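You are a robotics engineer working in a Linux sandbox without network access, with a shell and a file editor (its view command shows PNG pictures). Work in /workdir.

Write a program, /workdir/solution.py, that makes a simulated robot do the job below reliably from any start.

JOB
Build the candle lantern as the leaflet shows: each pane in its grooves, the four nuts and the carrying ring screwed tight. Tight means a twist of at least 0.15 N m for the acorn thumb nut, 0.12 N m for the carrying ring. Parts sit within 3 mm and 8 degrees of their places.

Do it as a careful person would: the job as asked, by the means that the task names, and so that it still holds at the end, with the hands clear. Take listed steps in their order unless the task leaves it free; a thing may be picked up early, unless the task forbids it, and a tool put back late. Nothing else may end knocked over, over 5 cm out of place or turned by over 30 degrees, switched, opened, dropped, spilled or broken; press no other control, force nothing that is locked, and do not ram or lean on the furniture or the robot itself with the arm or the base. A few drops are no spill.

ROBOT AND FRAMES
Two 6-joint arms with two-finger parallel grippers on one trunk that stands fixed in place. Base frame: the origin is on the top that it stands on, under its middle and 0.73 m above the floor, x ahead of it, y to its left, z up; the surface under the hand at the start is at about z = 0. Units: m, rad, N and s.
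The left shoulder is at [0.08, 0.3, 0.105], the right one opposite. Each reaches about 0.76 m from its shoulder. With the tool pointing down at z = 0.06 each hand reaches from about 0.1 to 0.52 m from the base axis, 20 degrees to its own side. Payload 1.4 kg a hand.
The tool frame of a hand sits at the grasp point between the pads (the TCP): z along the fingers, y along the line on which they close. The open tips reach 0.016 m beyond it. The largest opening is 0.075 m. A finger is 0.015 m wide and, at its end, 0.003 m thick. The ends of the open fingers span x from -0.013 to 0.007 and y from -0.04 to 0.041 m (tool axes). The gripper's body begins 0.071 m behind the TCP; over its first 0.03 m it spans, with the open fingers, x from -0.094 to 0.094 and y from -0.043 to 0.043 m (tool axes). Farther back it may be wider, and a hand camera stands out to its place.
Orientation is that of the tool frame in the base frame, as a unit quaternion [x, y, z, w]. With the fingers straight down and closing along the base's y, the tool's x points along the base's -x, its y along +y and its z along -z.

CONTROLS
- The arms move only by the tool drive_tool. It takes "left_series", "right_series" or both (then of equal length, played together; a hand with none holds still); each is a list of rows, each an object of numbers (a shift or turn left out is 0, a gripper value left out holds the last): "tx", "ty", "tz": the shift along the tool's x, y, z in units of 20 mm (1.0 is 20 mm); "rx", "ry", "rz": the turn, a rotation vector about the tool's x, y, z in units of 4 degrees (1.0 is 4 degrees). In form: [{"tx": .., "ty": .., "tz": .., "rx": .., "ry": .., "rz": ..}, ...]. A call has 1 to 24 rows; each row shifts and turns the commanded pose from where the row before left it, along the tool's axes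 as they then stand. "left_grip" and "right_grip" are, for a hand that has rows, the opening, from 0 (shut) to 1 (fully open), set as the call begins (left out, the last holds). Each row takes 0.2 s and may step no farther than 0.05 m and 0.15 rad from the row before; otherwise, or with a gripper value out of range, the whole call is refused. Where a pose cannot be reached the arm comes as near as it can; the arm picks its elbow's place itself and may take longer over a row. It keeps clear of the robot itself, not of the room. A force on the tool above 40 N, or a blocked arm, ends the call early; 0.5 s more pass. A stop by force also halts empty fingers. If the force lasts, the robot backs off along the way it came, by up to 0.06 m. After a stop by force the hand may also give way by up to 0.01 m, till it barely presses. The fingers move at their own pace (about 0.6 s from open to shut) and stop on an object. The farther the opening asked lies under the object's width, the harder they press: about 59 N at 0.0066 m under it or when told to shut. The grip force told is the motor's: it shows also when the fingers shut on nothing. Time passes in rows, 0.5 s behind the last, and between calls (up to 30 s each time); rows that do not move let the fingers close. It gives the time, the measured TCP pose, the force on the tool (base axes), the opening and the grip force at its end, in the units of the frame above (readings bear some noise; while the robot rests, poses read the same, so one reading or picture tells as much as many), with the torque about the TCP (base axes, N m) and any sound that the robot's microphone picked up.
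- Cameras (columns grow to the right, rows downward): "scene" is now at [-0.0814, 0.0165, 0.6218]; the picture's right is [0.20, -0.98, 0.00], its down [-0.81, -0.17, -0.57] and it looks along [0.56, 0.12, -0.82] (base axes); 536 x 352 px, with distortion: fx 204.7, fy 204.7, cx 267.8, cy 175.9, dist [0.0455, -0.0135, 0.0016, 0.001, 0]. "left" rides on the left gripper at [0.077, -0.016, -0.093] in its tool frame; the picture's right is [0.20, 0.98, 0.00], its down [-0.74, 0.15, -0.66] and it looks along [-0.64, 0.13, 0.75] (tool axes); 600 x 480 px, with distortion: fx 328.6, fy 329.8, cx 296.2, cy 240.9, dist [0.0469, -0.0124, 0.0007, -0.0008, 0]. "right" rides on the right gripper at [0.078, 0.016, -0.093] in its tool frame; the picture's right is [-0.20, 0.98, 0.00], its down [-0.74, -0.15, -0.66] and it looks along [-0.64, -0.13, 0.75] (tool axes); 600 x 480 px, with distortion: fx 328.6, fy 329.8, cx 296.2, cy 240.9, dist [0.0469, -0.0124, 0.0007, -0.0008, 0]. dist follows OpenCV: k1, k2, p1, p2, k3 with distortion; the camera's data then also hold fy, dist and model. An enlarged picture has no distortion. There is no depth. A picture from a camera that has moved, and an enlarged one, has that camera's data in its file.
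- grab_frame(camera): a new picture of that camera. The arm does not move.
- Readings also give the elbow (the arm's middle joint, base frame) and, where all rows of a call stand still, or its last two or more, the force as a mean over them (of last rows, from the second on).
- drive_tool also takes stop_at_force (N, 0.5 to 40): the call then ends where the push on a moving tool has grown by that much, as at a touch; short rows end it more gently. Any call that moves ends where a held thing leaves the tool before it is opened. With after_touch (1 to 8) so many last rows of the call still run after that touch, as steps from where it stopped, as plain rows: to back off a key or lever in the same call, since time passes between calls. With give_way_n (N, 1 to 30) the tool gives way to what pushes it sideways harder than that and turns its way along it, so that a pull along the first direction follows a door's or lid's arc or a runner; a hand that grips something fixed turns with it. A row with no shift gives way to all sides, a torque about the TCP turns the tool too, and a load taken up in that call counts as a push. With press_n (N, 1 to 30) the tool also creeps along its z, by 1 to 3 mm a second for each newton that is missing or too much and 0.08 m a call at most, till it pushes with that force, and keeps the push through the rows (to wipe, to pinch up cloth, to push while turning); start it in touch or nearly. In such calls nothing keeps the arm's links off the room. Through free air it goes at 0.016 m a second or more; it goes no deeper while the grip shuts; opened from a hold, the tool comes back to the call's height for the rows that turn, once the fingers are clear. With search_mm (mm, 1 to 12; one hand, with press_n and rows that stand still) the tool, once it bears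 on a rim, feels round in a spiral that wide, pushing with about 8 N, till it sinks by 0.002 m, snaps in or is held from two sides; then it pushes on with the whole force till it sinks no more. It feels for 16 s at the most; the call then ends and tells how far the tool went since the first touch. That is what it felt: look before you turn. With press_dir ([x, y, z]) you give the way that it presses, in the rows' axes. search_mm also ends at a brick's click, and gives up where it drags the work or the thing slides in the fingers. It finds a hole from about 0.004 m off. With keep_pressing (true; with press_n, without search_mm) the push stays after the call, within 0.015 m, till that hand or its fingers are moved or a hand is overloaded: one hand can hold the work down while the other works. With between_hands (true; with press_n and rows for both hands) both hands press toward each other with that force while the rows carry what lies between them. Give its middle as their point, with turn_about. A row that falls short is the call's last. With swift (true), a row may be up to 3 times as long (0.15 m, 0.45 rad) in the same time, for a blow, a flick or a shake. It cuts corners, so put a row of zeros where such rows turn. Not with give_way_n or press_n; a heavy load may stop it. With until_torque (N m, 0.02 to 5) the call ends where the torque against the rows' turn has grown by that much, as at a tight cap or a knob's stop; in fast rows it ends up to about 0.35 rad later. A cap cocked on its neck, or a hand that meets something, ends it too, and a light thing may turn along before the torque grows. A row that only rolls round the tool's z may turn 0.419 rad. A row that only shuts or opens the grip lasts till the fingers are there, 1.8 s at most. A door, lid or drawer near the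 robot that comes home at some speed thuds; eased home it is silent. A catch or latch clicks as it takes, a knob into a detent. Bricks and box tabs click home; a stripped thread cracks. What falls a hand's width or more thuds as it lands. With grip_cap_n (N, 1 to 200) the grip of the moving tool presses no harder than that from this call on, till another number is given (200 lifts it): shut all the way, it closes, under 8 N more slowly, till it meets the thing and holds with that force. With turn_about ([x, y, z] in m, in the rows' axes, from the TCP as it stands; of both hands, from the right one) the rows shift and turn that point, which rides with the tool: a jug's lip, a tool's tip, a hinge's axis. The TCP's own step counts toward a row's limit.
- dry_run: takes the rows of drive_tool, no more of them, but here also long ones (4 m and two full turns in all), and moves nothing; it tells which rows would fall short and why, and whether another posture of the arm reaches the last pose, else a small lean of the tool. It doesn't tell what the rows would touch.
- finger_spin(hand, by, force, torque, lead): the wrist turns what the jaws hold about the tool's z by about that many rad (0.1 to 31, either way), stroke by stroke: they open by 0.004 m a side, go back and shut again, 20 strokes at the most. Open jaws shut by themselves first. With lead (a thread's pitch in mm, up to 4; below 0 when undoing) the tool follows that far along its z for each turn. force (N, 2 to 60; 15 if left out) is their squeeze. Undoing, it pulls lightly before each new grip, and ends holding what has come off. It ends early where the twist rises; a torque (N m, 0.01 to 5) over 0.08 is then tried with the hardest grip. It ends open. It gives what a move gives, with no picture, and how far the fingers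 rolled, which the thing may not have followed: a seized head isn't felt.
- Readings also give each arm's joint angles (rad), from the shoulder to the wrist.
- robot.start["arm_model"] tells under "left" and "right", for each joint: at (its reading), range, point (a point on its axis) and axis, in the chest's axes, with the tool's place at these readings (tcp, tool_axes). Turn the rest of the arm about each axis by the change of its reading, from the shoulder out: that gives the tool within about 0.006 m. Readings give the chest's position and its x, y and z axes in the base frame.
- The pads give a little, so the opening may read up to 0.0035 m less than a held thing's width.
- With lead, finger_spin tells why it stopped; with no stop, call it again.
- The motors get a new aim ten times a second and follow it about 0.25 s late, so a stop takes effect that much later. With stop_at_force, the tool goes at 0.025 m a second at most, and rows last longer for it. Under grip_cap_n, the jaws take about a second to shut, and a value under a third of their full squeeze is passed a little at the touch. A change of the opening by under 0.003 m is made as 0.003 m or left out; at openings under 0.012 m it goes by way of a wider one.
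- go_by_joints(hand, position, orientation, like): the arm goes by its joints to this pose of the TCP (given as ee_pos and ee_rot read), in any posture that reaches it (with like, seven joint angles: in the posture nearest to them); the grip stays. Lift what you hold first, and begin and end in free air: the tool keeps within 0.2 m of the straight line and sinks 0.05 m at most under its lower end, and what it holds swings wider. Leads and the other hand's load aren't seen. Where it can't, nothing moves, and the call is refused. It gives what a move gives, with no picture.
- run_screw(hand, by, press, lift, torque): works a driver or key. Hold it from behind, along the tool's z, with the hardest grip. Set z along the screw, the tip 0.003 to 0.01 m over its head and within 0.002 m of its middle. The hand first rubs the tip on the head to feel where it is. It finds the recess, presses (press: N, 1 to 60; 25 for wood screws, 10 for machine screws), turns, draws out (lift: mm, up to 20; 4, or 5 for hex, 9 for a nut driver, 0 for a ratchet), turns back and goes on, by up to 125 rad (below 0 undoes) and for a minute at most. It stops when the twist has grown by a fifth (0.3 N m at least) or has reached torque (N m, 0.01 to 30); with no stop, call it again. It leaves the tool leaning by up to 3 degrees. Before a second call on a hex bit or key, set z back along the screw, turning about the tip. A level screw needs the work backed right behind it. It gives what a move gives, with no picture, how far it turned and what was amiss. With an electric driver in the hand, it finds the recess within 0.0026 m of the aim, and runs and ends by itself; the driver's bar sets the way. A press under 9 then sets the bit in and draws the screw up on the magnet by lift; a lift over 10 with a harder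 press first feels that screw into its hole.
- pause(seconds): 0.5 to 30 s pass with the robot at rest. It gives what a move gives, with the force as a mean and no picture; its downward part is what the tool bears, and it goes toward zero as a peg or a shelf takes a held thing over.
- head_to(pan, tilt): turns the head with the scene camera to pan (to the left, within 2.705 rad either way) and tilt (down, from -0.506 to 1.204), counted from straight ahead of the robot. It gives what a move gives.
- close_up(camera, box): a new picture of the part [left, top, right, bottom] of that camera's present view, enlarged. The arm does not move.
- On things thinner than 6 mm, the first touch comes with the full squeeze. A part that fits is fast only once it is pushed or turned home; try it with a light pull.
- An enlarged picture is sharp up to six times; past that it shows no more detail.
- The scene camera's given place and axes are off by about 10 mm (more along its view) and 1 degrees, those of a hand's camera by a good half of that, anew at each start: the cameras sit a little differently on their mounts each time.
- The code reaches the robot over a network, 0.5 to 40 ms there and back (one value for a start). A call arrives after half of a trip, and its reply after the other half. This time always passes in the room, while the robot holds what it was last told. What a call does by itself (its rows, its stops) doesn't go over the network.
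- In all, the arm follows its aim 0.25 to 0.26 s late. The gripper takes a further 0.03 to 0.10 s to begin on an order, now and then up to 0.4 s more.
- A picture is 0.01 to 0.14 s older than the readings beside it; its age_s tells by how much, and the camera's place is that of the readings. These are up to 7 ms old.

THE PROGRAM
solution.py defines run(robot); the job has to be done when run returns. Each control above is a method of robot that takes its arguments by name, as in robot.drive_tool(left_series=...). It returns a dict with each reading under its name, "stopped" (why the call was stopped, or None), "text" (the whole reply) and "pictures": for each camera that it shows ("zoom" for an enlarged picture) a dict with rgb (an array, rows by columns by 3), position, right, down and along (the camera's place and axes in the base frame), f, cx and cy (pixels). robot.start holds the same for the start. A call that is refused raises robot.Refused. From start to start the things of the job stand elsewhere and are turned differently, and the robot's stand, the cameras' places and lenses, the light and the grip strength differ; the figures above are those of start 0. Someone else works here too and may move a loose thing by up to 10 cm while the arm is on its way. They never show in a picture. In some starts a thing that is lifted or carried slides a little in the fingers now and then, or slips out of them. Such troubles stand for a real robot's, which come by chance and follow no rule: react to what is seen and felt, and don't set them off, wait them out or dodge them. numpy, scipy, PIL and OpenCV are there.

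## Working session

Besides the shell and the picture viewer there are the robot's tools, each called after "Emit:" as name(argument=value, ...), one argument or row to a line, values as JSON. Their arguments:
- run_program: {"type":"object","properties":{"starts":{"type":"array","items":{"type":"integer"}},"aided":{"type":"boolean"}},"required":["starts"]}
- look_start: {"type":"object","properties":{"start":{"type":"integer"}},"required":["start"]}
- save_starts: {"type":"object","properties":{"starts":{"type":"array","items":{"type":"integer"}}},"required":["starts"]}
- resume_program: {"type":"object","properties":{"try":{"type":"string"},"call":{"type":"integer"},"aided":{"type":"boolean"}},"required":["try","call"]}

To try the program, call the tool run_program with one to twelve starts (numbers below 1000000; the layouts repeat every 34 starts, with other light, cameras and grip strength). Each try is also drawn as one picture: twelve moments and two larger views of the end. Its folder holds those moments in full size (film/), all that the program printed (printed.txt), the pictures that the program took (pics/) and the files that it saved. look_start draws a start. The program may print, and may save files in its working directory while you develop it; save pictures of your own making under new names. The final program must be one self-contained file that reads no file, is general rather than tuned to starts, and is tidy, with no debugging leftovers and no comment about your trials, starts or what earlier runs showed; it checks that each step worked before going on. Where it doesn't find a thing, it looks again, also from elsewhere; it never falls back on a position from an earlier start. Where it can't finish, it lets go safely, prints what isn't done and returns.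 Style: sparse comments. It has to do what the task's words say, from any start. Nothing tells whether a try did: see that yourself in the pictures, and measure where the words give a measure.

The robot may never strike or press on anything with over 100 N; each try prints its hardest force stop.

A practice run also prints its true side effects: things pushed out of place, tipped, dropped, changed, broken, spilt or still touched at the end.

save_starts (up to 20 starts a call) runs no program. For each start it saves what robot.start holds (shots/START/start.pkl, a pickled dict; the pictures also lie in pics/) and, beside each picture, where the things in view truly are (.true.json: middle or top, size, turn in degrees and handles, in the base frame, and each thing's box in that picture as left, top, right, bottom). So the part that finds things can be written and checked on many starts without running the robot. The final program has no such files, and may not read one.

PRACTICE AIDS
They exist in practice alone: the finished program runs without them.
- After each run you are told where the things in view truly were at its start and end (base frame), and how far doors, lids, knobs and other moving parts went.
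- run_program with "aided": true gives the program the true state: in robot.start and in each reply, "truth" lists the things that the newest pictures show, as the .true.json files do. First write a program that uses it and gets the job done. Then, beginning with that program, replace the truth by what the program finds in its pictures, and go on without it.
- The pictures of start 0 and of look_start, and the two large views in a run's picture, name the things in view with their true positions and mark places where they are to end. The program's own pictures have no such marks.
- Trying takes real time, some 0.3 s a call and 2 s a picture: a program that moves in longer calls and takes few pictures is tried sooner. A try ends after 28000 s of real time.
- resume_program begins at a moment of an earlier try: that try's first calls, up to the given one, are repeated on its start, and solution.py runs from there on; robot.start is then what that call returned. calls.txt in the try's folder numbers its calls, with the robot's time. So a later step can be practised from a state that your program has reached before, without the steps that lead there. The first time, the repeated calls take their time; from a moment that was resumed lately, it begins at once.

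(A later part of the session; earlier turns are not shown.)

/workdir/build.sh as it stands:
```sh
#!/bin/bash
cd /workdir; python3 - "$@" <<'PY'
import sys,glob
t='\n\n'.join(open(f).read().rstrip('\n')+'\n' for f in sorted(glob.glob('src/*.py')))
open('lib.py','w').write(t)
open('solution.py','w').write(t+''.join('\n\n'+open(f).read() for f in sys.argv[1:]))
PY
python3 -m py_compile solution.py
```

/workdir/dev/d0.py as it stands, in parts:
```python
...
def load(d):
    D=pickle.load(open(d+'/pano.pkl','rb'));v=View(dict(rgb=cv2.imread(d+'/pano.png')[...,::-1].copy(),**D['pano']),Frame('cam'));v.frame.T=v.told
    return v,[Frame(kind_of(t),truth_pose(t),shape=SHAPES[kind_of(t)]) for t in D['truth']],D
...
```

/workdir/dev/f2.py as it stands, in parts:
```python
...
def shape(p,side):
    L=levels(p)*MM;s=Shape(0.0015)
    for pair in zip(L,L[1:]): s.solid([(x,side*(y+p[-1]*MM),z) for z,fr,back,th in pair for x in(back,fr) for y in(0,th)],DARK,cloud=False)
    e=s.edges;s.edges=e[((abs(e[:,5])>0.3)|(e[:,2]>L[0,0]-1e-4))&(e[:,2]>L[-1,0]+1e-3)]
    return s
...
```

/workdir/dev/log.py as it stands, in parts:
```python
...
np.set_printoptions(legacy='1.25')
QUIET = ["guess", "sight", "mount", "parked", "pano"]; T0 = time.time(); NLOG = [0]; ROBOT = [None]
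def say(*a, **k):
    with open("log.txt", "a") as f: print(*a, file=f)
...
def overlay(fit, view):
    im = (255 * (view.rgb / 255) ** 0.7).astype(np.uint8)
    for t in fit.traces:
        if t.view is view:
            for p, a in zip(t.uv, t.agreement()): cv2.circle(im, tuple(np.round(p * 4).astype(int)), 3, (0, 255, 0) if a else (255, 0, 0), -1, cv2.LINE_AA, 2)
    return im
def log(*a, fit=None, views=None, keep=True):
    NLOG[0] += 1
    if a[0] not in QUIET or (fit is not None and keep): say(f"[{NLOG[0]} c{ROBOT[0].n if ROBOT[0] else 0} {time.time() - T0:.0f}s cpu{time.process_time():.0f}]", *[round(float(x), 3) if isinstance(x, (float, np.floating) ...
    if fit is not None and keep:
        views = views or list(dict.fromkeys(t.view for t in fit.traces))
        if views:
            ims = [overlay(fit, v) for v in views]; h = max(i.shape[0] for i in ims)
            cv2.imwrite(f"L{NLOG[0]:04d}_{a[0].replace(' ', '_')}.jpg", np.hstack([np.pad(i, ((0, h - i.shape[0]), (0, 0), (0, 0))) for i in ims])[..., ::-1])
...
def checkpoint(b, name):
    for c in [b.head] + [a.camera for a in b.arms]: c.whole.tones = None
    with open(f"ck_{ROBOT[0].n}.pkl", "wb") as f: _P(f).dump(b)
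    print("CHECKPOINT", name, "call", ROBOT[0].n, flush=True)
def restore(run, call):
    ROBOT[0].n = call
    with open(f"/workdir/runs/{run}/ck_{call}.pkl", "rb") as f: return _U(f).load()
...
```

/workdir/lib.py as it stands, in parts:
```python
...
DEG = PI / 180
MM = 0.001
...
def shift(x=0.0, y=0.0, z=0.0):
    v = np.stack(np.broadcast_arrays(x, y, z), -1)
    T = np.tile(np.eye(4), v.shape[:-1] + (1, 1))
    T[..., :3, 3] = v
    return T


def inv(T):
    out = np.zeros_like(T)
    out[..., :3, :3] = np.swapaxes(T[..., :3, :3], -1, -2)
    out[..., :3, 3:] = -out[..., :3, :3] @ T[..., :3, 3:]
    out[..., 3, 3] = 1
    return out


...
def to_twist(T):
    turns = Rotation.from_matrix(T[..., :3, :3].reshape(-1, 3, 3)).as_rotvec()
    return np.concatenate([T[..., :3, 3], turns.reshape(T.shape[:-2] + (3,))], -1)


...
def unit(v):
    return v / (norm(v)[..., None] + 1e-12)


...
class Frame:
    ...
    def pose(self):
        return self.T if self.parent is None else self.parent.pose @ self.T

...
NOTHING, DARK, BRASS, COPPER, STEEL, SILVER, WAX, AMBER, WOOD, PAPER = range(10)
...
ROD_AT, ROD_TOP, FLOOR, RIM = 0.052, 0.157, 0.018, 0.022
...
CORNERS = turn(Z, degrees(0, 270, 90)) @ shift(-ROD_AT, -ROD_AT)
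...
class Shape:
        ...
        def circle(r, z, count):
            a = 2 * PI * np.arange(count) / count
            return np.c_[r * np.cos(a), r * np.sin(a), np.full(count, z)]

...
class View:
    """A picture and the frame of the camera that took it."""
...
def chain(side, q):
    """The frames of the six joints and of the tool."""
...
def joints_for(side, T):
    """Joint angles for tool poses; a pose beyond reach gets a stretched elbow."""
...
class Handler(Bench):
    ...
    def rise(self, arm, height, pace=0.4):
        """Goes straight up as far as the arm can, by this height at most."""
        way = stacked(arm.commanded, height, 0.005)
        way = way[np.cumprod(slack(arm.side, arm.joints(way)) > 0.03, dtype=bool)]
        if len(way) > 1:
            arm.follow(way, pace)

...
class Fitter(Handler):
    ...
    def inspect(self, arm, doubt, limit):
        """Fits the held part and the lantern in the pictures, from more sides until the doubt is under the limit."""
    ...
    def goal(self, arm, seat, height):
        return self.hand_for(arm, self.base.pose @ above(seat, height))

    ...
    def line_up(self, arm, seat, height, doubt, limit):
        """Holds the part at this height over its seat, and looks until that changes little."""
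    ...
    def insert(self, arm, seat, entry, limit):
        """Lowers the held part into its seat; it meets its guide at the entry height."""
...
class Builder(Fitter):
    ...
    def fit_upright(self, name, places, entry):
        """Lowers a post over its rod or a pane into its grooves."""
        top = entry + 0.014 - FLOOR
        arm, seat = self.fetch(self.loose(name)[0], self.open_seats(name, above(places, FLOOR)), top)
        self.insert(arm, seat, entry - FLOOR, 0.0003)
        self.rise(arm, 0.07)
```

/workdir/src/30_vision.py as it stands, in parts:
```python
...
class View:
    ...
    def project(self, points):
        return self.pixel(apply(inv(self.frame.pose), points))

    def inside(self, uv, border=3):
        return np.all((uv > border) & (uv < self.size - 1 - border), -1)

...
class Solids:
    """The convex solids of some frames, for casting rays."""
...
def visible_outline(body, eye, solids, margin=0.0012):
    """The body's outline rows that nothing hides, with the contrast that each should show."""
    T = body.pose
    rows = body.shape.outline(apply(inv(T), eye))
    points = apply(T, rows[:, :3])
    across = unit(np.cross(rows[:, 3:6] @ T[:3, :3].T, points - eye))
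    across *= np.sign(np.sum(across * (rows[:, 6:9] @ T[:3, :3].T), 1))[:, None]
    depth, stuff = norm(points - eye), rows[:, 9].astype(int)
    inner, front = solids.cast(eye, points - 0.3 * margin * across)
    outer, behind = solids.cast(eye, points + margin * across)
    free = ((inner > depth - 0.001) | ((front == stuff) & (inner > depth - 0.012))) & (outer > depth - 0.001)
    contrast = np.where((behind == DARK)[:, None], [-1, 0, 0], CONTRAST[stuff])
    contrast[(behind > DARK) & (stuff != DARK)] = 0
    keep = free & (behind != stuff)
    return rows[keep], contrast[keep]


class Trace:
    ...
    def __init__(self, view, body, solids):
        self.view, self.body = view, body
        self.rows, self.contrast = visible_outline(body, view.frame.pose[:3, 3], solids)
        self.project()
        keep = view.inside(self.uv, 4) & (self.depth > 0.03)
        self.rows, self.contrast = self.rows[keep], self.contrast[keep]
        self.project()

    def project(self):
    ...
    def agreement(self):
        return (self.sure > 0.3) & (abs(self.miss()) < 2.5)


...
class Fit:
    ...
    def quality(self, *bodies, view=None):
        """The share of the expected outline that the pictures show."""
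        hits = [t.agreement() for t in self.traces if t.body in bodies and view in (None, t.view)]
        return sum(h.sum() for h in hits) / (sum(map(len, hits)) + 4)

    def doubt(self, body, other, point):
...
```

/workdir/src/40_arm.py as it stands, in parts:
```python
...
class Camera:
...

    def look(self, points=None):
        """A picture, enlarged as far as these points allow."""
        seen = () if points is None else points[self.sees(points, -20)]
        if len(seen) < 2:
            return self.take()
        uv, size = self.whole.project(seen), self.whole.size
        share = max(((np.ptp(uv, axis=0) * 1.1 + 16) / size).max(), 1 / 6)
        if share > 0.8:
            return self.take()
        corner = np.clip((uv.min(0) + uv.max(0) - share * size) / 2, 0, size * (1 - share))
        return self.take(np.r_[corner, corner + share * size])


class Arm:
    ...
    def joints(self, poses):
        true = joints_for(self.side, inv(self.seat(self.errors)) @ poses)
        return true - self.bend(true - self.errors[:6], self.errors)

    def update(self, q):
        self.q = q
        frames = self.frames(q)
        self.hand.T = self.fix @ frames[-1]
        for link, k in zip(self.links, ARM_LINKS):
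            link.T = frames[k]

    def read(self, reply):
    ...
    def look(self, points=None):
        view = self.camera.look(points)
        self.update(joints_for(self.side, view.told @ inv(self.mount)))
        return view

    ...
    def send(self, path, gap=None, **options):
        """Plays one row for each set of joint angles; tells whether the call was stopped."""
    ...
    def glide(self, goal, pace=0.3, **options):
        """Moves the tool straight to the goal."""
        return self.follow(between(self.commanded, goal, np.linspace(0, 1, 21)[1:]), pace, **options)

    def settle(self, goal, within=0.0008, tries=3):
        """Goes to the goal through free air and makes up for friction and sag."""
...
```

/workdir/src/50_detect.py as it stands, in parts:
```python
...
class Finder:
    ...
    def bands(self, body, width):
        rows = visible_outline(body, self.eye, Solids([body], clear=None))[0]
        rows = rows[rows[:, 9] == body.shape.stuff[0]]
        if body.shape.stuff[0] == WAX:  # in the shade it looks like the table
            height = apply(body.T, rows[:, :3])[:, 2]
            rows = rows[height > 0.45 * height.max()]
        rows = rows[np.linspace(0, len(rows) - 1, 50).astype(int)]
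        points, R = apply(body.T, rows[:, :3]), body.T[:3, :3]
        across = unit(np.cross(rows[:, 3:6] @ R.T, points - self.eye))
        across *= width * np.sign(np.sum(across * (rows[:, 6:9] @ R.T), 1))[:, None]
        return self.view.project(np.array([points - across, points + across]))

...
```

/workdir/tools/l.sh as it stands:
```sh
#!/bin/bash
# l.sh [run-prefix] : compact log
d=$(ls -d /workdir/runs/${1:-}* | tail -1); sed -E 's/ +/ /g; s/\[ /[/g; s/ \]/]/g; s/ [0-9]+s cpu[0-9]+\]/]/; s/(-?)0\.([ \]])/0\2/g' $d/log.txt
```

```bash
cd /workdir && cat > dev/h1.py <<'EOF'
import sys; sys.path.insert(0, "."); from lib import *
import pickle
np.set_printoptions(precision=1, suppress=True, linewidth=200)
rec = pickle.load(open(sys.argv[1], "rb"))
a0 = rec[0][1]; T0 = chain(1, a0)[-1]
E = np.array([(chain(1, r[2])[-1] - chain(1, r[1])[-1])[:3, 3] for r in rec]) * 1000
R = np.array([Rotation.from_matrix((chain(1, r[2])[-1] @ inv(chain(1, r[1])[-1]))[:3, :3]).as_rotvec() for r in rec]) * 1000
C = np.array([(chain(1, r[1])[-1] - T0)[:3, 3] for r in rec]) * 1000
print(E.mean(0), E.std(0), R.mean(0), R.std(0))
for r, e, w, c in list(zip(rec, E - E.mean(0), R - R.mean(0), C))[:76]:
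    print(r[0], c, e, w)
EOF
python3 dev/h1.py runs/025_start10/rec.pkl | sed -E 's/ +/ /g; s/\[ /[/g'
```

```text
[-0.7 5.8 -6.4] [0.5 0.5 0.6] [34.7 13.3 9.8] [2.6 2.9 2.3]
-1 [0. 0. 0.] [-1.2 0.3 0.3] [4.9 4.7 0.6]
-1 [-0. 0. 0.] [-1.2 0.3 0.3] [4.9 4.7 0.6]
-1 [-0. 0. 0.] [-1.2 0.3 0.3] [1.1 5.1 0.6]
-1 [-0. 0. 0.] [-1.2 0.3 0.3] [1.1 5.1 0.6]
0 [1. 0.4 -0. ] [-0.8 0.1 0.1] [4.7 2.3 -1.1]
0 [2. 0.9 0. ] [-1. -0.4 0.1] [2.7 -0.5 -0.8]
0 [3. 1.4 0. ] [-0.1 -0.4 0.5] [2.6 -0.5 -3.9]
0 [3.9 1.8 -0. ] [-0.3 0. 0.9] [0.5 3.8 0.8]
0 [4.9 2.3 -0. ] [-0.4 -0. 0.7] [0.4 1.3 -0.9]
0 [3.9 1.8 -0. ] [-0.8 0.3 0.9] [1.6 1.1 -1.1]
0 [3. 1.4 0. ] [-1. -0.3 -0.3] [1.6 1. 1.9]
0 [2. 0.9 0. ] [-0.7 0.2 0.2] [-1.6 2.9 -3.9]
0 [1. 0.4 -0. ] [-0.7 0. -0.1] [0.7 1.3 -3.6]
0 [0. -0. 0.] [0.2 0.5 -0.1] [0.8 1.3 -0.6]
0 [-1. -0.4 0. ] [0.1 0.1 0.1] [-2.2 3.3 -0. ]
0 [-2. -0.9 0. ] [0.3 -0.1 -0.8] [-1.1 3.1 -0.3]
0 [-3. -1.4 -0. ] [0.2 0. -0.8] [-0.3 4.8 0.2]
0 [-4. -1.8 0. ] [0.7 -0.3 -0.7] [-1.5 -1. -1.8]
0 [-3. -1.4 -0. ] [0.5 -0.7 0. ] [-3.4 -1.3 -2.8]
0 [-2. -0.9 0. ] [1.1 -0.4 -0.3] [-0.7 1. -3.9]
0 [-1. -0.5 0. ] [0.9 -0.2 -0. ] [-2.4 2. -2.5]
0 [0. -0. -0.] [-0.3 0.4 -0.3] [-2.6 -1.6 -0.4]
1 [0.4 -0.5 -1. ] [0.2 -0.3 0.6] [2.3 -0.9 -0.6]
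1 [0.8 -1. -2. ] [-0.5 0.3 -0.2] [1.5 -0.3 1.1]
1 [1.2 -1.4 -3. ] [-0.1 0.2 -0.9] [0.6 0.3 2.8]
1 [1.5 -1.9 -4. ] [-0.2 0. -0.5] [-1.2 -2.4 1.7]
1 [1.9 -2.4 -5. ] [0.2 1.1 -0.1] [-4.1 -3.5 2.8]
1 [1.5 -1.9 -4. ] [-0.1 0.1 -0.7] [-3.7 -0.9 1. ]
1 [1.2 -1.4 -3. ] [0.3 -0.6 0. ] [-2.1 -0.9 0.5]
1 [0.8 -1. -2. ] [0.2 -0.6 0.4] [-1.8 -0.8 -0. ]
1 [0.4 -0.5 -1. ] [-0.3 -0.4 -0.4] [0.4 -1.3 1.3]
1 [0. -0. 0.] [0. -0.3 -0.3] [-0.5 0.1 0.2]
1 [-0.4 0.4 1. ] [-0.1 -0.5 -0.6] [1.8 2. 0.2]
1 [-0.7 1. 2. ] [0.1 0.3 -0.4] [-1.4 -0.8 -0.2]
1 [-1.1 1.5 3. ] [-0.3 -0.6 -1.3] [-0.1 2.4 -0.7]
1 [-1.5 2. 4. ] [-0.3 -0.5 -0.8] [2. 1.8 0.6]
1 [-1.1 1.5 3. ] [0.6 -0. -0.1] [-1.5 0.1 3.8]
1 [-0.7 1. 2. ] [0.4 0.7 -0.2] [-2.5 -0.6 3. ]
1 [-0.3 0.5 1. ] [0.8 0.5 0.2] [3. 0.6 0.8]
1 [0. -0. 0.] [0. 0.8 0.9] [-1.9 -1.1 0.9]
2 [-0.1 0.1 -1.1] [0.3 -0. -0.2] [-1.7 -3.1 0.7]
2 [-0.2 0.3 -2.1] [0.4 0.8 -0.1] [-2.9 -0.6 3.2]
2 [-0.4 0.4 -3.1] [-0.3 -0.3 0.2] [-0.8 -0.9 3.6]
2 [-0.5 0.6 -4.2] [0. -0.6 1.1] [-1.2 -2.4 1.7]
2 [-0.5 0.7 -5.2] [0.5 -0.5 1. ] [-2. -1.7 3.4]
2 [-0.5 0.6 -4.2] [0.6 -0.4 0.4] [-1. -1. 4.2]
2 [-0.3 0.4 -3.1] [0.7 -0.5 1. ] [0.4 -2.2 4.2]
2 [-0.2 0.3 -2.1] [0.5 -0.9 0.8] [3. 2.1 2.9]
2 [-0.1 0.2 -1. ] [0.4 -0.1 -0.4] [-1.5 -0.6 -0.6]
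2 [0. -0.1 0. ] [0.4 0. -1.1] [0.2 0.7 1.5]
2 [0.1 -0.1 1. ] [0.9 0.1 -1. ] [1.8 2. 0.2]
2 [0.2 -0.2 2.1] [0.5 -0.1 -0.1] [0.5 -1.5 1.7]
2 [0.3 -0.3 3.1] [0.6 -0.2 0.7] [1.6 -0.8 2.5]
2 [0.4 -0.6 4.1] [0.7 -0.2 -0.9] [5.3 2.3 1.7]
2 [0.3 -0.3 3.1] [0.8 -0.4 0.1] [2.9 0.3 1.8]
2 [0.2 -0.3 2.1] [0.3 -0.3 -0.2] [0.7 1. 0.4]
2 [0.1 -0.2 1. ] [-0.5 -0.6 -0.6] [-0.3 0.2 -0.3]
2 [-0.1 -0.1 0. ] [0.2 -0.3 0.4] [-3.8 -1.5 2.8]
3 [-0.8 1.1 -0.9] [-0.3 -0.5 1. ] [-4.6 -3.1 -0.6]
3 [-1.6 2. -1.7] [-0.7 -0.1 0.3] [-1.6 -3.8 -1.6]
3 [-2.4 3. -2.5] [-0.3 -0.5 0.6] [-4.3 -5.8 -3.1]
3 [-3.2 4. -3.4] [-0.1 -0.2 0.5] [-5.7 -6.7 -2. ]
3 [-4. 5. -4.2] [0.7 -0.6 1. ] [-4.1 -4.1 0.1]
3 [-3.2 4. -3.4] [0.3 0.5 0.5] [-0.6 -0. 2.1]
3 [-2.4 3. -2.5] [-0.3 0.8 1.1] [2.5 -1.2 0.3]
3 [-1.6 2. -1.7] [-0. 1. 0.7] [-0.2 -2.7 -2.3]
3 [-0.8 1. -0.9] [-0.4 0.7 -0.1] [-0.9 -3.4 -0.6]
3 [-0. 0. 0.] [-0.2 0.8 0.1] [0.8 1.3 -0.6]
3 [0.8 -1. 0.9] [-0.4 0.3 -0.6] [-0.6 -0.2 -0.2]
3 [1.6 -1.9 1.7] [-0.2 0.3 -0.3] [2.2 2. 1.3]
3 [2.4 -2.9 2.7] [-0.3 -0.2 -0.8] [1. 3. 0.4]
3 [3.1 -3.9 3.6] [-0.3 0.1 -0.9] [4.2 3.1 1.2]
3 [2.4 -2.9 2.7] [1. -0.4 -0.1] [-1.1 0.1 3.6]
3 [1.6 -2. 1.8] [0.2 -0.1 0.5] [-1.2 -0.9 1.5]
3 [0.8 -1. 0.8] [0.1 -0.8 1.1] [-3.2 -2.5 1.3]
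3 [-0. -0. -0.] [-0.2 -0.1 1. ] [-0.9 -3.7 -1. ]
```

```bash
cd /workdir && cat > dev/h3.py <<'EOF'
import sys; sys.path.insert(0, "."); from lib import *
import pickle
np.set_printoptions(precision=2, suppress=True, linewidth=200)
def mmdeg(x): return np.r_[x[:3] * 1000, x[3:] / DEG]
for s in (0,1,2,3,4,10):
    d = pickle.load(open(f"shots/{s}/start.pkl", "rb"))
    for n in ("left", "right"):
        T = shift(*d[n + "_ee_pos"]); T[:3, :3] = Rotation.from_quat(d[n + "_ee_rot"]).as_matrix()
        print(s, n, mmdeg(to_twist(inv(T) @ View(d["pictures"][n], None).told)), d[n+"_ee_pos"], d[n+"_ee_rot"])
rec = pickle.load(open("runs/026_start10/rec.pkl", "rb"))
print(mmdeg(to_twist(rec[0]["mount"])))
M = np.array([mmdeg(to_twist(inv(r["ee"]) @ r["cam"])) for r in rec]); print(M.mean(0), M.std(0))
EOF
python3 dev/h3.py; tail -3 runs/026_start10/calls.txt | cut -c1-300; cat runs/026_start10/pics/$(ls runs/026_start10/pics | grep json | tail -1)
```

```text
0 left [ 77.62 -16.62 -93.68 -34.46 -27.94  74.7 ] [0.3974, 0.2978, 0.1314] [-0.001, 1.0, -0.002, -0.001]
0 right [ 78.16  16.51 -92.85 -29.48 -36.25  96.79] [0.3988, -0.2979, 0.1308] [0.001, 1.0, 0.002, 0.002]
1 left [ 77.13 -16.82 -93.63 -34.42 -27.93  74.67] [0.398, 0.2977, 0.1331] [-0.001, 1.0, -0.002, 0.0]
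1 right [ 78.32  15.61 -92.78 -29.43 -36.17  96.68] [0.3793, -0.408, 0.1309] [0.003, 1.0, 0.001, 0.002]
2 left [ 76.58 -15.92 -93.95 -34.38 -27.87  74.78] [0.3996, 0.2979, 0.1133] [-0.001, 1.0, -0.002, 0.004]
2 right [ 77.27  14.98 -93.02 -29.45 -36.17  96.84] [0.3981, -0.2982, 0.1308] [0.002, 1.0, 0.001, 0.001]
3 left [ 76.73 -15.23 -93.67 -34.23 -28.01  74.71] [0.398, 0.298, 0.135] [-0.001, 1.0, -0.001, 0.0]
3 right [ 76.85  15.17 -93.02 -29.38 -36.33  96.77] [0.2167, -0.5074, 0.1318] [0.001, 1.0, -0.002, 0.001]
4 left [ 76.69 -16.92 -93.65 -34.45 -28.    74.78] [0.4, 0.2976, 0.1154] [-0.001, 1.0, -0.002, 0.004]
4 right [ 78.65  15.73 -92.63 -29.53 -36.23  96.9 ] [0.3984, -0.2981, 0.1308] [0.001, 1.0, 0.001, 0.001]
10 left [ 78.17 -15.06 -93.9  -34.32 -27.95  74.82] [0.3983, 0.2975, 0.1301] [-0.002, 1.0, -0.002, 0.001]
10 right [ 76.54  16.67 -92.79 -29.36 -36.25  96.9 ] [0.3085, -0.2978, 0.1301] [0.0, 1.0, 0.002, 0.003]
[ 78.17 -15.06 -93.9  -34.32 -27.95  74.82]
[ 77.46 -16.97 -94.05 -34.31 -28.04  74.69] [0.2  0.16 0.17 0.06 0.05 0.04]
263 263.8 s grab_frame
264 264.5 s drive_tool
265 264.5 s grab_frame
{"position": [0.2116, 0.096, 0.2979], "right": [0.9736, -0.0283, -0.2264], "down": [0.2279, 0.0756, 0.9707], "along": [-0.0105, -0.9967, 0.0801], "f": 328.6, "cx": 296.2, "cy": 240.9, "fy": 329.8, "dist": [0.0469, -0.0124, 0.0007, -0.0008, 0], "model": "radial", "age_s": 0.039}
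```

```bash
cd /workdir && python3 - <<'EOF'
import re
p='src/40_arm.py'; s=open(p).read()
s=s.replace('''    def look(self, points=None):
        view = self.camera.look(points)
        self.update(joints_for(self.side, view.told @ inv(self.mount)))
        return view
''','''    def look(self, points=None):
        view = self.camera.look(points)
        log("creep", self.name, (view.told @ inv(self.mount) - chain(self.side, self.q)[-1])[:3, 3] * 1000, mmdeg(to_twist(inv(chain(self.side, self.q)[-1]) @ view.told @ inv(self.mount)))[3:])
        return view
''')
open(p,'w').write(s)
EOF
cat > dev/r5.py <<'EOF'
@guarded
def run(robot):
    b = restore("025_start10", 203); arm = b.left
    b.insert(arm, b.seat, ROD_TOP - FLOOR, 0.0003); b.rise(arm, 0.07); checkpoint(b, "post")
    b.fit_upright("post", CORNERS, ROD_TOP); checkpoint(b, "post")
EOF
./build.sh dev/log.py dev/r5.py
```

```text
(no output)
```

Emit:
resume_program(
  try="025_start10",
  call=203,
)

```text
start 10: the program ran to its end; ended at 351 s after 92 calls; force stops 0; side effects: none; picture: runs/027_start10/film.png
truly, at the start (base frame, m): lantern base middle [0.268, -0.002, 0.079], turned -8.0 degrees; candle socket middle [0.192, 0.197, 0.018], turned -44.0 degrees; wax candle middle [0.294, -0.186, 0.032], turned -51.0 degrees; grooved corner post middle [0.424, 0.173, 0.01], turned -105.0 degrees; amber pane middle [0.39, -0.264, 0.067], turned -129.0 degrees; grooved corner post middle [0.338, 0.228, 0.01], turned -93.0 degrees; amber pane middle [0.427, -0.294, 0.067], turned -129.0 degrees; grooved corner post middle [0.277, 0.311, 0.01], turned -91.0 degrees; amber pane middle [0.455, -0.317, 0.067], turned -129.0 degrees; grooved corner post middle [0.231,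 0.391, 0.01], turned -121.0 degrees; amber pane middle [0.488, -0.343, 0.067], turned -129.0 degrees; lantern roof middle [0.442, 0.009, 0.037], turned -169.0 degrees; acorn thumb nut middle [0.501, -0.128, 0.015], turned -146.0 degrees; acorn thumb nut middle [0.23, -0.118, 0.015], turned -79.0 degrees; acorn thumb nut middle [0.555, -0.136, 0.015], turned 123.0 degrees; acorn thumb nut middle [0.351, -0.111, 0.015], turned 69.0 degrees
truly, at the end (base frame, m): lantern base middle [0.268, -0.002, 0.079], turned -8.0 degrees; candle socket middle [0.268, -0.003, 0.036], turned -113.0 degrees; wax candle middle [0.268, -0.002, 0.07], turned -69.0 degrees; grooved corner post middle [0.424, 0.173, 0.01], turned -105.0 degrees; amber pane middle [0.39, -0.264, 0.067], turned -129.0 degrees; grooved corner post middle [0.338, 0.228, 0.01], turned -93.0 degrees; amber pane middle [0.427, -0.294, 0.067], turned -129.0 degrees; grooved corner post middle [0.312, -0.06, 0.081], turned 171.0 degrees; amber pane middle [0.455, -0.317, 0.067], turned -129.0 degrees; grooved corner post middle [0.209, -0.047, 0.081], turned -10.0 degrees; amber pane middle [0.488, -0.343, 0.067], turned -129.0 degrees; lantern roof middle [0.442, 0.009, 0.037], turned -169.0 degrees; acorn thumb nut middle [0.23, -0.118, 0.015], turned -79.0 degrees; acorn thumb nut middle [0.351, -0.111, 0.015], turned 69.0 degrees; carrying ring middle [0.41, -0.121, 0.029], turned 103.0 degrees; pane rack middle [0.441, -0.305, 0.015], turned -129.0 degrees
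CHECKPOINT post call 242
CHECKPOINT post call 295
```

```bash
cd /workdir && tools/l.sh | grep -v settle | cut -c1-220
```

```text
[4 c207] creep left [-1.82 -0.05 0.72] [0.07 -0.02 -0.11]
[5 c208] inspect post [0.85, 0.93, 0.0, 0.93] 1.107 [3.54 0.98 -0.58 0.42 0.56 -0.58] [2.54 1.03 0.29 0.16 0.04 -0.14] [-0.33 0.18 0. 0.01 -0.07 -0.07]
[6 c211] creep right [1.26 -0.14 -1.12] [-0.05 -0.12 -0.17]
[7 c211] inspect post [0.85, 0.93, 0.93, 0.0, 0.94, 0.9] 0.235 [0.1 0.78 -3.5 -0.3 0.63 -1.02] [4.32 -0.46 1.85 -0.06 0.02 -0.51] [-0.31 -0.05 0. 0.02 -0.08 -0.06]
[8 c211] miss [-1.57 5.49 149.67 0.44 0.98 1.07]
[10 c213] creep left [-1.78 0.08 1.13] [0.12 -0.11 -0.11]
[11 c215] creep right [0.91 -0.02 -0.78] [-0.13 -0.14 -0.29]
[12 c215] inspect post [0.84, 0.93, 0.88, 0.0, 0.91, 0.93] 0.205 [1.07 0.08 0.74 -0.08 -0.01 -0.13] [-0.6 -0.23 -0.8 -0.09 0.03 0.04] [0.15 0.24 0. 0.01 -0.04 -0.01]
[13 c215] miss [-0.15 -0.2 151.61 -0. 0. 0.39]
[15 c217] creep left [-2.08 0.02 0.88] [0.13 -0.04 -0.11]
[16 c219] creep right [0.8 -0.21 -0.92] [-0.14 -0.12 -0.28]
[17 c219] inspect post [0.84, 0.9, 0.88, 0.0, 0.91, 0.93] 0.183 [-0.67 -0.04 -0.58 0.04 0.08 0.] [0.43 0.1 0.42 0.07 -0.02 -0.09] [0.09 0.04 0.01 0.02 -0.02 -0.02]
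[18 c219] miss [-0.4 0.18 143.54 0.22 0.31 0.35]
[23 c224] lowered 132.0 [2.39 -7.14 138.91 -1.8 -0.84 -0.26] [0.2 1.3 7.] None
[24 c225] lowered 145.0 [0.84 -2.09 146.43 -0.51 -0.13 -0.07] [-2.7 2.3 -6.] None
[27 c228] creep left [-1.91 0.02 1.07] [0.11 -0.12 -0.13]
[28 c230] creep right [0.7 -0.21 -1.05] [-0.16 -0.11 -0.24]
[29 c230] inspect post [0.85, 0.93, 0.89, 0.0, 0.89, 0.9] 0.189 [0.62 0.03 0.81 -0.09 0.02 -0.03] [-0.9 -0.51 -0.04 0.04 -0.03 -0.12] [0.14 -0.24 -0. 0.06 -0.02 0.02]
[30 c230] miss [-0.94 -1.35 143.34 -0.28 0.03 0.06]
[32 c232] creep left [-1.95 0.01 0.96] [0.08 -0.11 -0.12]
[33 c234] creep right [0.7 -0.21 -1.15] [-0.16 -0.11 -0.24]
[34 c234] inspect post [0.85, 0.93, 0.91, 0.0, 0.9, 0.92] 0.19 [0.06 0.02 0.04 -0.04 -0. -0.05] [-0.05 0.01 0.03 0.01 -0.01 -0.06] [0.03 0.03 0.01 0.05 -0.01 0.02]
[35 c234] miss [-0.8 -1.25 143.25 -0.3 0.04 0.13]
[40 c239] lowered 132.0 [-0.66 0.85 131.67 0.26 -0.05 -0.1] [1.8 -2.5 -3.1] None
[41 c240] lowered -4.0 [-0.95 -0.34 -0.34 -0.18 -0.14 -0.05] [2.2 0.4 3.7] None
[42 c242] plan post 0.0 left [1.01, 0.0, 1.06, 1.09]
[43 c242] passes 1
[44 c244] creep left [-0.2 -0.58 -0.06] [0.05 0.02 -0.11]
[45 c244] locate post 0.875 [-0.2 -0. -1.15 0.01 -0.2 -0.] [0.69 -0.14 -1.63 0.1 0.23 -0.]
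[47 c246] creep left [0.05 -0.41 -0.1] [-0.02 -0. -0.02]
[48 c246] locate post 0.91 [0.17 -0. -0.28 0.01 0.04 -0.] [0.18 0.11 -0.01 0.01 0.08 -0.01]
[52 c248] at grip [0.32 0.84 -0.33 0. -0.1 0.07]
[53 c249] gripped post 19.9 53.0
[54 c257] creep right [1.81 -0.29 -0.59] [-0.06 -0.07 -0.03]
[55 c257] locate post 0.0 [0. 0. 0. 0. 0. 0.] [0. 0. 0. 0. 0. 0.]
[57 c259] creep right [2.05 -0.11 -0.5] [-0.08 -0.02 -0.02]
[58 c259] locate post 0.0 [0. 0. 0. 0. 0. 0.] [0. 0. 0. 0. 0. 0.]
[61 c260] at grip [0.17 0.56 -0.15 0.09 -0.16 -0.01]
[62 c261] gripped post 19.9 53.1
[66 c269] creep right [1.41 -0.57 -0.94] [-0.03 -0.04 -0.09]
[67 c270] inspect post [0.86, 0.94, 0.84, 0.92] 0.821 [-1.72 0.64 1.8 0.14 -1.32 0.1] [-0.59 -1.39 2.19 -0.55 0.52 -0.03] [0.15 0.35 0. -0.02 0.03 0.]
[68 c273] creep left [-1.79 -0.19 0.91] [0.09 -0.09 -0.11]
[69 c273] inspect post [0.84, 0.89, 0.9, 0.84, 0.92, 0.96] 0.258 [-1.61 0.72 1.53 -0.28 -1.28 -0.3] [-1.18 -0.87 2.38 -0.37 0.52 -0.27] [0.24 0.13 -0. -0.03 0.02 -0.02]
[70 c273] miss [5.44 -0.31 153.45 0.15 -0.75 0.78]
[73 c276] creep right [1.26 -0.88 -1.13] [-0.05 0. -0.03]
[74 c278] creep left [-1.88 -0.19 0.91] [0.1 -0.1 -0.12]
[75 c278] inspect post [0.85, 0.93, 0.89, 0.78, 0.95, 0.94] 0.26 [1.15 0.04 0.63 -0.05 0.17 0.04] [-0.11 -0.95 -0.12 -0.19 -0.15 0.2] [0.17 -0.09 0. -0.01 0.07 0.1]
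[76 c278] miss [0.42 0.61 151.54 0.51 -0.33 -0.05]
[78 c280] creep right [1.47 -0.86 -0.8] [-0.06 -0.08 -0.01]
[79 c282] creep left [-1.88 -0.19 0.91] [0.1 -0.1 -0.12]
[80 c282] inspect post [0.84, 0.88, 0.88, 0.77, 0.93, 0.96] 0.232 [1.18 0.05 0.56 -0.08 0.21 -0.03] [0.4 -0.75 0.17 -0.04 -0.36 0.03] [-0.15 0.22 0.01 -0.03 0.07 -0.04]
[81 c282] miss [0.51 -0.53 142.52 0.31 -0.48 0.13]
[83 c284] creep right [1.66 -0.69 -1.09] [-0.12 -0. -0.03]
[84 c286] creep left [-1.88 -0.19 0.91] [0.1 -0.1 -0.12]
[85 c286] inspect post [0.85, 0.94, 0.92, 0.77, 0.95, 0.96] 0.234 [-0.98 -0.06 -0.79 0.08 -0.16 0.1] [-0.21 -0.35 -0.6 0.05 0.25 -0.02] [0.03 -0.12 -0. 0.02 -0.01 -0.02]
[86 c286] miss [0.28 -0.57 146.3 -0.26 -0.14 0.07]
[88 c288] creep right [1.69 -0.69 -0.6] [-0.05 -0.01 -0.05]
[89 c290] creep left [-1.88 -0.19 0.91] [0.1 -0.1 -0.12]
[90 c290] inspect post [0.84, 0.89, 0.85, 0.82, 0.95, 0.97] 0.233 [0.57 0.05 0.37 -0.04 0.15 -0.05] [0.47 -0.19 0.92 -0. -0.11 0.06] [-0.23 -0.1 0.01 -0. -0.03 -0.05]
[91 c290] miss [-0.01 0.24 142.42 0.03 0.04 0.17]
[93 c292] lowered 132.0 [-1.07 0.5 132.33 0.05 0.04 0.17] [2.7 0.6 -0.7] None
[94 c293] lowered -4.0 [-0.76 0.64 -2.94 0.05 -0.13 -0.21] [1.1 -0.3 -0.6] None
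```

```bash
cd /workdir && tools/l.sh | sed -n 17,42p | grep -v creep| cut -c1-200; ls runs/027_start10/*.jpg
```

```text
[17 c219] inspect post [0.84, 0.9, 0.88, 0.0, 0.91, 0.93] 0.183 [-0.67 -0.04 -0.58 0.04 0.08 0.] [0.43 0.1 0.42 0.07 -0.02 -0.09] [0.09 0.04 0.01 0.02 -0.02 -0.02]
[18 c219] miss [-0.4 0.18 143.54 0.22 0.31 0.35]
[19 c220] settle left [0.73 0.42 0.24 -0.1 0.36 -0.46] [-3.44 -3.34 0.63 -40.88 11.17 -5.79]
[20 c221] settle left [1.02 -0.17 -0.16 0.03 0.02 -0.15] [-3.18 -5.57 3.14 -44.12 13.96 -3.06]
[21 c222] settle left [-0.15 -0.49 -0.38 0.17 -0.05 -0.04] [-4.29 -4.36 0.56 -43.66 12.98 -2.78]
[22 c223] settle left [-0.05 0.36 -0. 0.08 -0.02 -0.08] [-4.83 -4.39 1.38 -45.23 10.87 -3.16]
[23 c224] lowered 132.0 [2.39 -7.14 138.91 -1.8 -0.84 -0.26] [0.2 1.3 7.] None
[24 c225] lowered 145.0 [0.84 -2.09 146.43 -0.51 -0.13 -0.07] [-2.7 2.3 -6.] None
[25 c226] settle left [-1.71 -0.09 0.11 0.05 -0.45 0.12] [-4.83 -4.39 1.38 -45.23 10.87 -3.16]
[26 c227] settle left [0.39 0.14 0.23 0.03 -0.26 0.04] [-4.7 -3.59 0.88 -41.08 8.35 -1.6]
[29 c230] inspect post [0.85, 0.93, 0.89, 0.0, 0.89, 0.9] 0.189 [0.62 0.03 0.81 -0.09 0.02 -0.03] [-0.9 -0.51 -0.04 0.04 -0.03 -0.12] [0.14 -0.24 -0. 0.06 -0.02 0.02]
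[30 c230] miss [-0.94 -1.35 143.34 -0.28 0.03 0.06]
[31 c231] settle left [0.23 -0.5 0.91 -0.04 -0.28 -0.05] [-4.7 -3.59 0.88 -41.08 8.35 -1.6]
[34 c234] inspect post [0.85, 0.93, 0.91, 0.0, 0.9, 0.92] 0.19 [0.06 0.02 0.04 -0.04 -0. -0.05] [-0.05 0.01 0.03 0.01 -0.01 -0.06] [0.03 0.03 0.01 0.05 -0.01 0.02]
[35 c234] miss [-0.8 -1.25 143.25 -0.3 0.04 0.13]
[36 c235] settle left [1. 0.32 0.87 -0.05 -0.19 -0.22] [-4.7 -3.59 0.88 -41.08 8.35 -1.6]
[37 c236] settle left [-0.48 -0.17 -0.03 -0.06 -0.18 0.44] [-5.49 -1.85 -5.17 -34.82 7.21 1.19]
[38 c237] settle left [-1.1 0.22 0.2 0.02 0.16 0.21] [-4.9 0.09 -7.43 -31.87 7.24 -1.16]
[39 c238] settle left [0.04 0.38 -0.06 -0.02 0.2 0.13] [-3.44 -2.92 -1.8 -35.53 8.89 -2.96]
[40 c239] lowered 132.0 [-0.66 0.85 131.67 0.26 -0.05 -0.1] [1.8 -2.5 -3.1] None
[41 c240] lowered -4.0 [-0.95 -0.34 -0.34 -0.18 -0.14 -0.05] [2.2 0.4 3.7] None
[42 c242] plan post 0.0 left [1.01, 0.0, 1.06, 1.09]
runs/027_start10/L0005_inspect.jpg
runs/027_start10/L0007_inspect.jpg
runs/027_start10/L0012_inspect.jpg
runs/027_start10/L0017_inspect.jpg
runs/027_start10/L0029_inspect.jpg
runs/027_start10/L0034_inspect.jpg
runs/027_start10/L0045_locate.jpg
runs/027_start10/L0048_locate.jpg
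runs/027_start10/L0067_inspect.jpg
runs/027_start10/L0069_inspect.jpg
runs/027_start10/L0075_inspect.jpg
runs/027_start10/L0080_inspect.jpg
runs/027_start10/L0085_inspect.jpg
runs/027_start10/L0090_inspect.jpg
```

View /workdir/runs/027_start10/L0017_inspect.jpg

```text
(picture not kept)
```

```bash
cd /workdir && python3 - <<'EOF'
p='src/30_vision.py'; s=open(p).read()
s=s.replace('''    contrast[(behind > DARK) & (stuff != DARK)] = 0
    keep = free & (behind != stuff)
    return rows[keep], contrast[keep]
''','''    contrast[(behind >= DARK) & ((stuff != DARK) == (behind != DARK))] = 0
    faint = (behind == DARK) & (stuff == DARK) & (outer > depth + 0.015)
    keep = free & ((behind != stuff) | faint)
    return rows[keep], contrast[keep], faint[keep]
''')
s=s.replace('''"""The body's outline rows that nothing hides, with the contrast that each should show."""''','''"""The body's outline rows that nothing hides, the contrast that each should show, and which may be too faint."""''')
s=s.replace('''        self.rows, self.contrast = visible_outline(body, view.frame.pose[:3, 3], solids)
        self.project()
        keep = view.inside(self.uv, 4) & (self.depth > 0.03)
        self.rows, self.contrast = self.rows[keep], self.contrast[keep]
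''','''        self.rows, self.contrast, self.faint = visible_outline(body, view.frame.pose[:3, 3], solids)
        self.project()
        keep = view.inside(self.uv, 4) & (self.depth > 0.03)
        self.rows, self.contrast, self.faint = self.rows[keep], self.contrast[keep], self.faint[keep]
''')
s=s.replace('''        hits = [t.agreement() for t in self.traces if t.body in bodies and view in (None, t.view)]
        return sum(h.sum() for h in hits) / (sum(map(len, hits)) + 4)
''','''        some = [t for t in self.traces if t.body in bodies and view in (None, t.view)]
        return sum(t.agreement().sum() for t in some) / (sum((t.agreement() | ~t.faint).sum() for t in some) + 4)
''')
open(p,'w').write(s)
p='src/50_detect.py'; s=open(p).read()
s=s.replace('''        rows = visible_outline(body, self.eye, Solids([body], clear=None))[0]
        rows = rows[rows[:, 9] == body.shape.stuff[0]]
''','''        rows, _, faint = visible_outline(body, self.eye, Solids([body], clear=None))
        rows = rows[(rows[:, 9] == body.shape.stuff[0]) & ~faint]
''')
open(p,'w').write(s)
p='src/40_arm.py'; s=open(p).read()
import re
s=re.sub(r'        view = self.camera.look\(points\)\n        log\("creep".*\n        return view\n','        return self.camera.look(points)\n',s)
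open(p,'w').write(s)
p='dev/log.py'; s=open(p).read()
s=s.replace('''for p, a in zip(t.uv, t.agreement()): cv2.circle(im, tuple(np.round(p * 4).astype(int)), 3, (0, 255, 0) if a else (255, 0, 0), -1, cv2.LINE_AA, 2)''','''for p, a, f in zip(t.uv, t.agreement(), t.faint): cv2.circle(im, tuple(np.round(p * 4).astype(int)), 3, (0, 255, 255 * int(f)) if a else (255, 0, 255 * int(f)), -1, cv2.LINE_AA, 2)''')
s=s.replace('QUIET = ["guess"','QUIET = ["settle", "guess"')
open(p,'w').write(s)
EOF
cat > dev/r5.py <<'EOF'
@guarded
def run(robot):
    b = restore("025_start10", 203); arm = b.left; seat = b.seat; entry = ROD_TOP - FLOOR
    b.watching = False
    b.line_up(arm, seat, entry + 0.014, 2, 0.0003)
    b.line_up(arm, seat, entry + 0.006, 0.7, 0.0003)
    checkpoint(b, "lined")
    h = unit(arm.hand.pose[:3, 2] * [1, 1, 0]); s = np.cross([0, 0, 1], h)
    for mode in (0, 1):
        for a, c in [(0, 0), (1.2, 0), (-1.2, 0), (0, 1.2), (0, -1.2), (-2.4, 0), (-1.2, 2.2), (-1.2, -2.2), (2.2, 0)]:
            off = shift(*(a * h + c * s) * MM)
            arm.settle(off @ b.goal(arm, seat, entry + 0.004), 0.0008, 4)
            b.inspect(arm, 0.7, 0.001)
            arm.settle(off @ b.goal(arm, seat, entry + 0.003), 0.0006, 4)
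            def rel():
                d = (arm.load.pose - b.base.pose @ seat)[:3, 3] * 1000
                return np.array([d @ h, d @ s, d[2] - entry * 1000])
            before = rel()
            hs = np.linspace(entry + 0.0025, entry - 0.0055, 24 if mode else 8)
            sway = np.resize([0, 1, 0, -1], len(hs)) * 0.0016 * mode; sway[-2:] = 0
            poses = np.array([shift(*w * s) @ off @ b.goal(arm, seat, z) for z, w in zip(hs, sway)])
            arm.send(arm.joints(inv(arm.fix) @ poses) + arm.lag)
            say("TRIAL", mode, (a, c), before, rel(), arm.force)
            arm.glide(b.goal(arm, seat, entry + 0.006))
EOF
./build.sh dev/log.py dev/r5.py
```

```text
(no output)
```

Emit:
resume_program(
  try="025_start10",
  call=203,
)

```text
start 10: the program ran to its end; ended at 427 s after 225 calls; force stops 0; side effects: ln post3 is still touched; picture: runs/028_start10/film.png
truly, at the start (base frame, m): lantern base middle [0.268, -0.002, 0.079], turned -8.0 degrees; candle socket middle [0.192, 0.197, 0.018], turned -44.0 degrees; wax candle middle [0.294, -0.186, 0.032], turned -51.0 degrees; grooved corner post middle [0.424, 0.173, 0.01], turned -105.0 degrees; amber pane middle [0.39, -0.264, 0.067], turned -129.0 degrees; grooved corner post middle [0.338, 0.228, 0.01], turned -93.0 degrees; amber pane middle [0.427, -0.294, 0.067], turned -129.0 degrees; grooved corner post middle [0.277, 0.311, 0.01], turned -91.0 degrees; amber pane middle [0.455, -0.317, 0.067], turned -129.0 degrees; grooved corner post middle [0.231, 0.391, 0.01], turned -121.0 degrees; amber pane middle [0.488, -0.343, 0.067], turned -129.0 degrees; lantern roof middle [0.442, 0.009, 0.037], turned -169.0 degrees; acorn thumb nut middle [0.501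, -0.128, 0.015], turned -146.0 degrees; acorn thumb nut middle [0.23, -0.118, 0.015], turned -79.0 degrees; acorn thumb nut middle [0.555, -0.136, 0.015], turned 123.0 degrees; acorn thumb nut middle [0.351, -0.111, 0.015], turned 69.0 degrees
truly, at the end (base frame, m): lantern base middle [0.268, -0.002, 0.079], turned -8.0 degrees; candle socket middle [0.268, -0.003, 0.036], turned -113.0 degrees; wax candle middle [0.268, -0.002, 0.07], turned -69.0 degrees; grooved corner post middle [0.424, 0.173, 0.01], turned -105.0 degrees; amber pane middle [0.39, -0.264, 0.067], turned -129.0 degrees; grooved corner post middle [0.338, 0.228, 0.01], turned -93.0 degrees; amber pane middle [0.427, -0.294, 0.067], turned -129.0 degrees; grooved corner post middle [0.277, 0.311, 0.01], turned -91.0 degrees; grooved corner post middle [0.206, -0.048, 0.226], turned -8.0 degrees; amber pane middle [0.488, -0.343, 0.067], turned -129.0 degrees; lantern roof middle [0.442, 0.009, 0.037], turned -169.0 degrees; acorn thumb nut middle [0.501, -0.128, 0.015], turned -146.0 degrees; acorn thumb nut middle [0.23, -0.118, 0.015], turned -79.0 degrees; acorn thumb nut middle [0.555, -0.136, 0.015], turned 123.0 degrees; acorn thumb nut middle [0.351, -0.111, 0.015], turned 69.0 degrees; carrying ring middle [0.41, -0.121, 0.029], turned 103.0 degrees
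CHECKPOINT lined call 236
```

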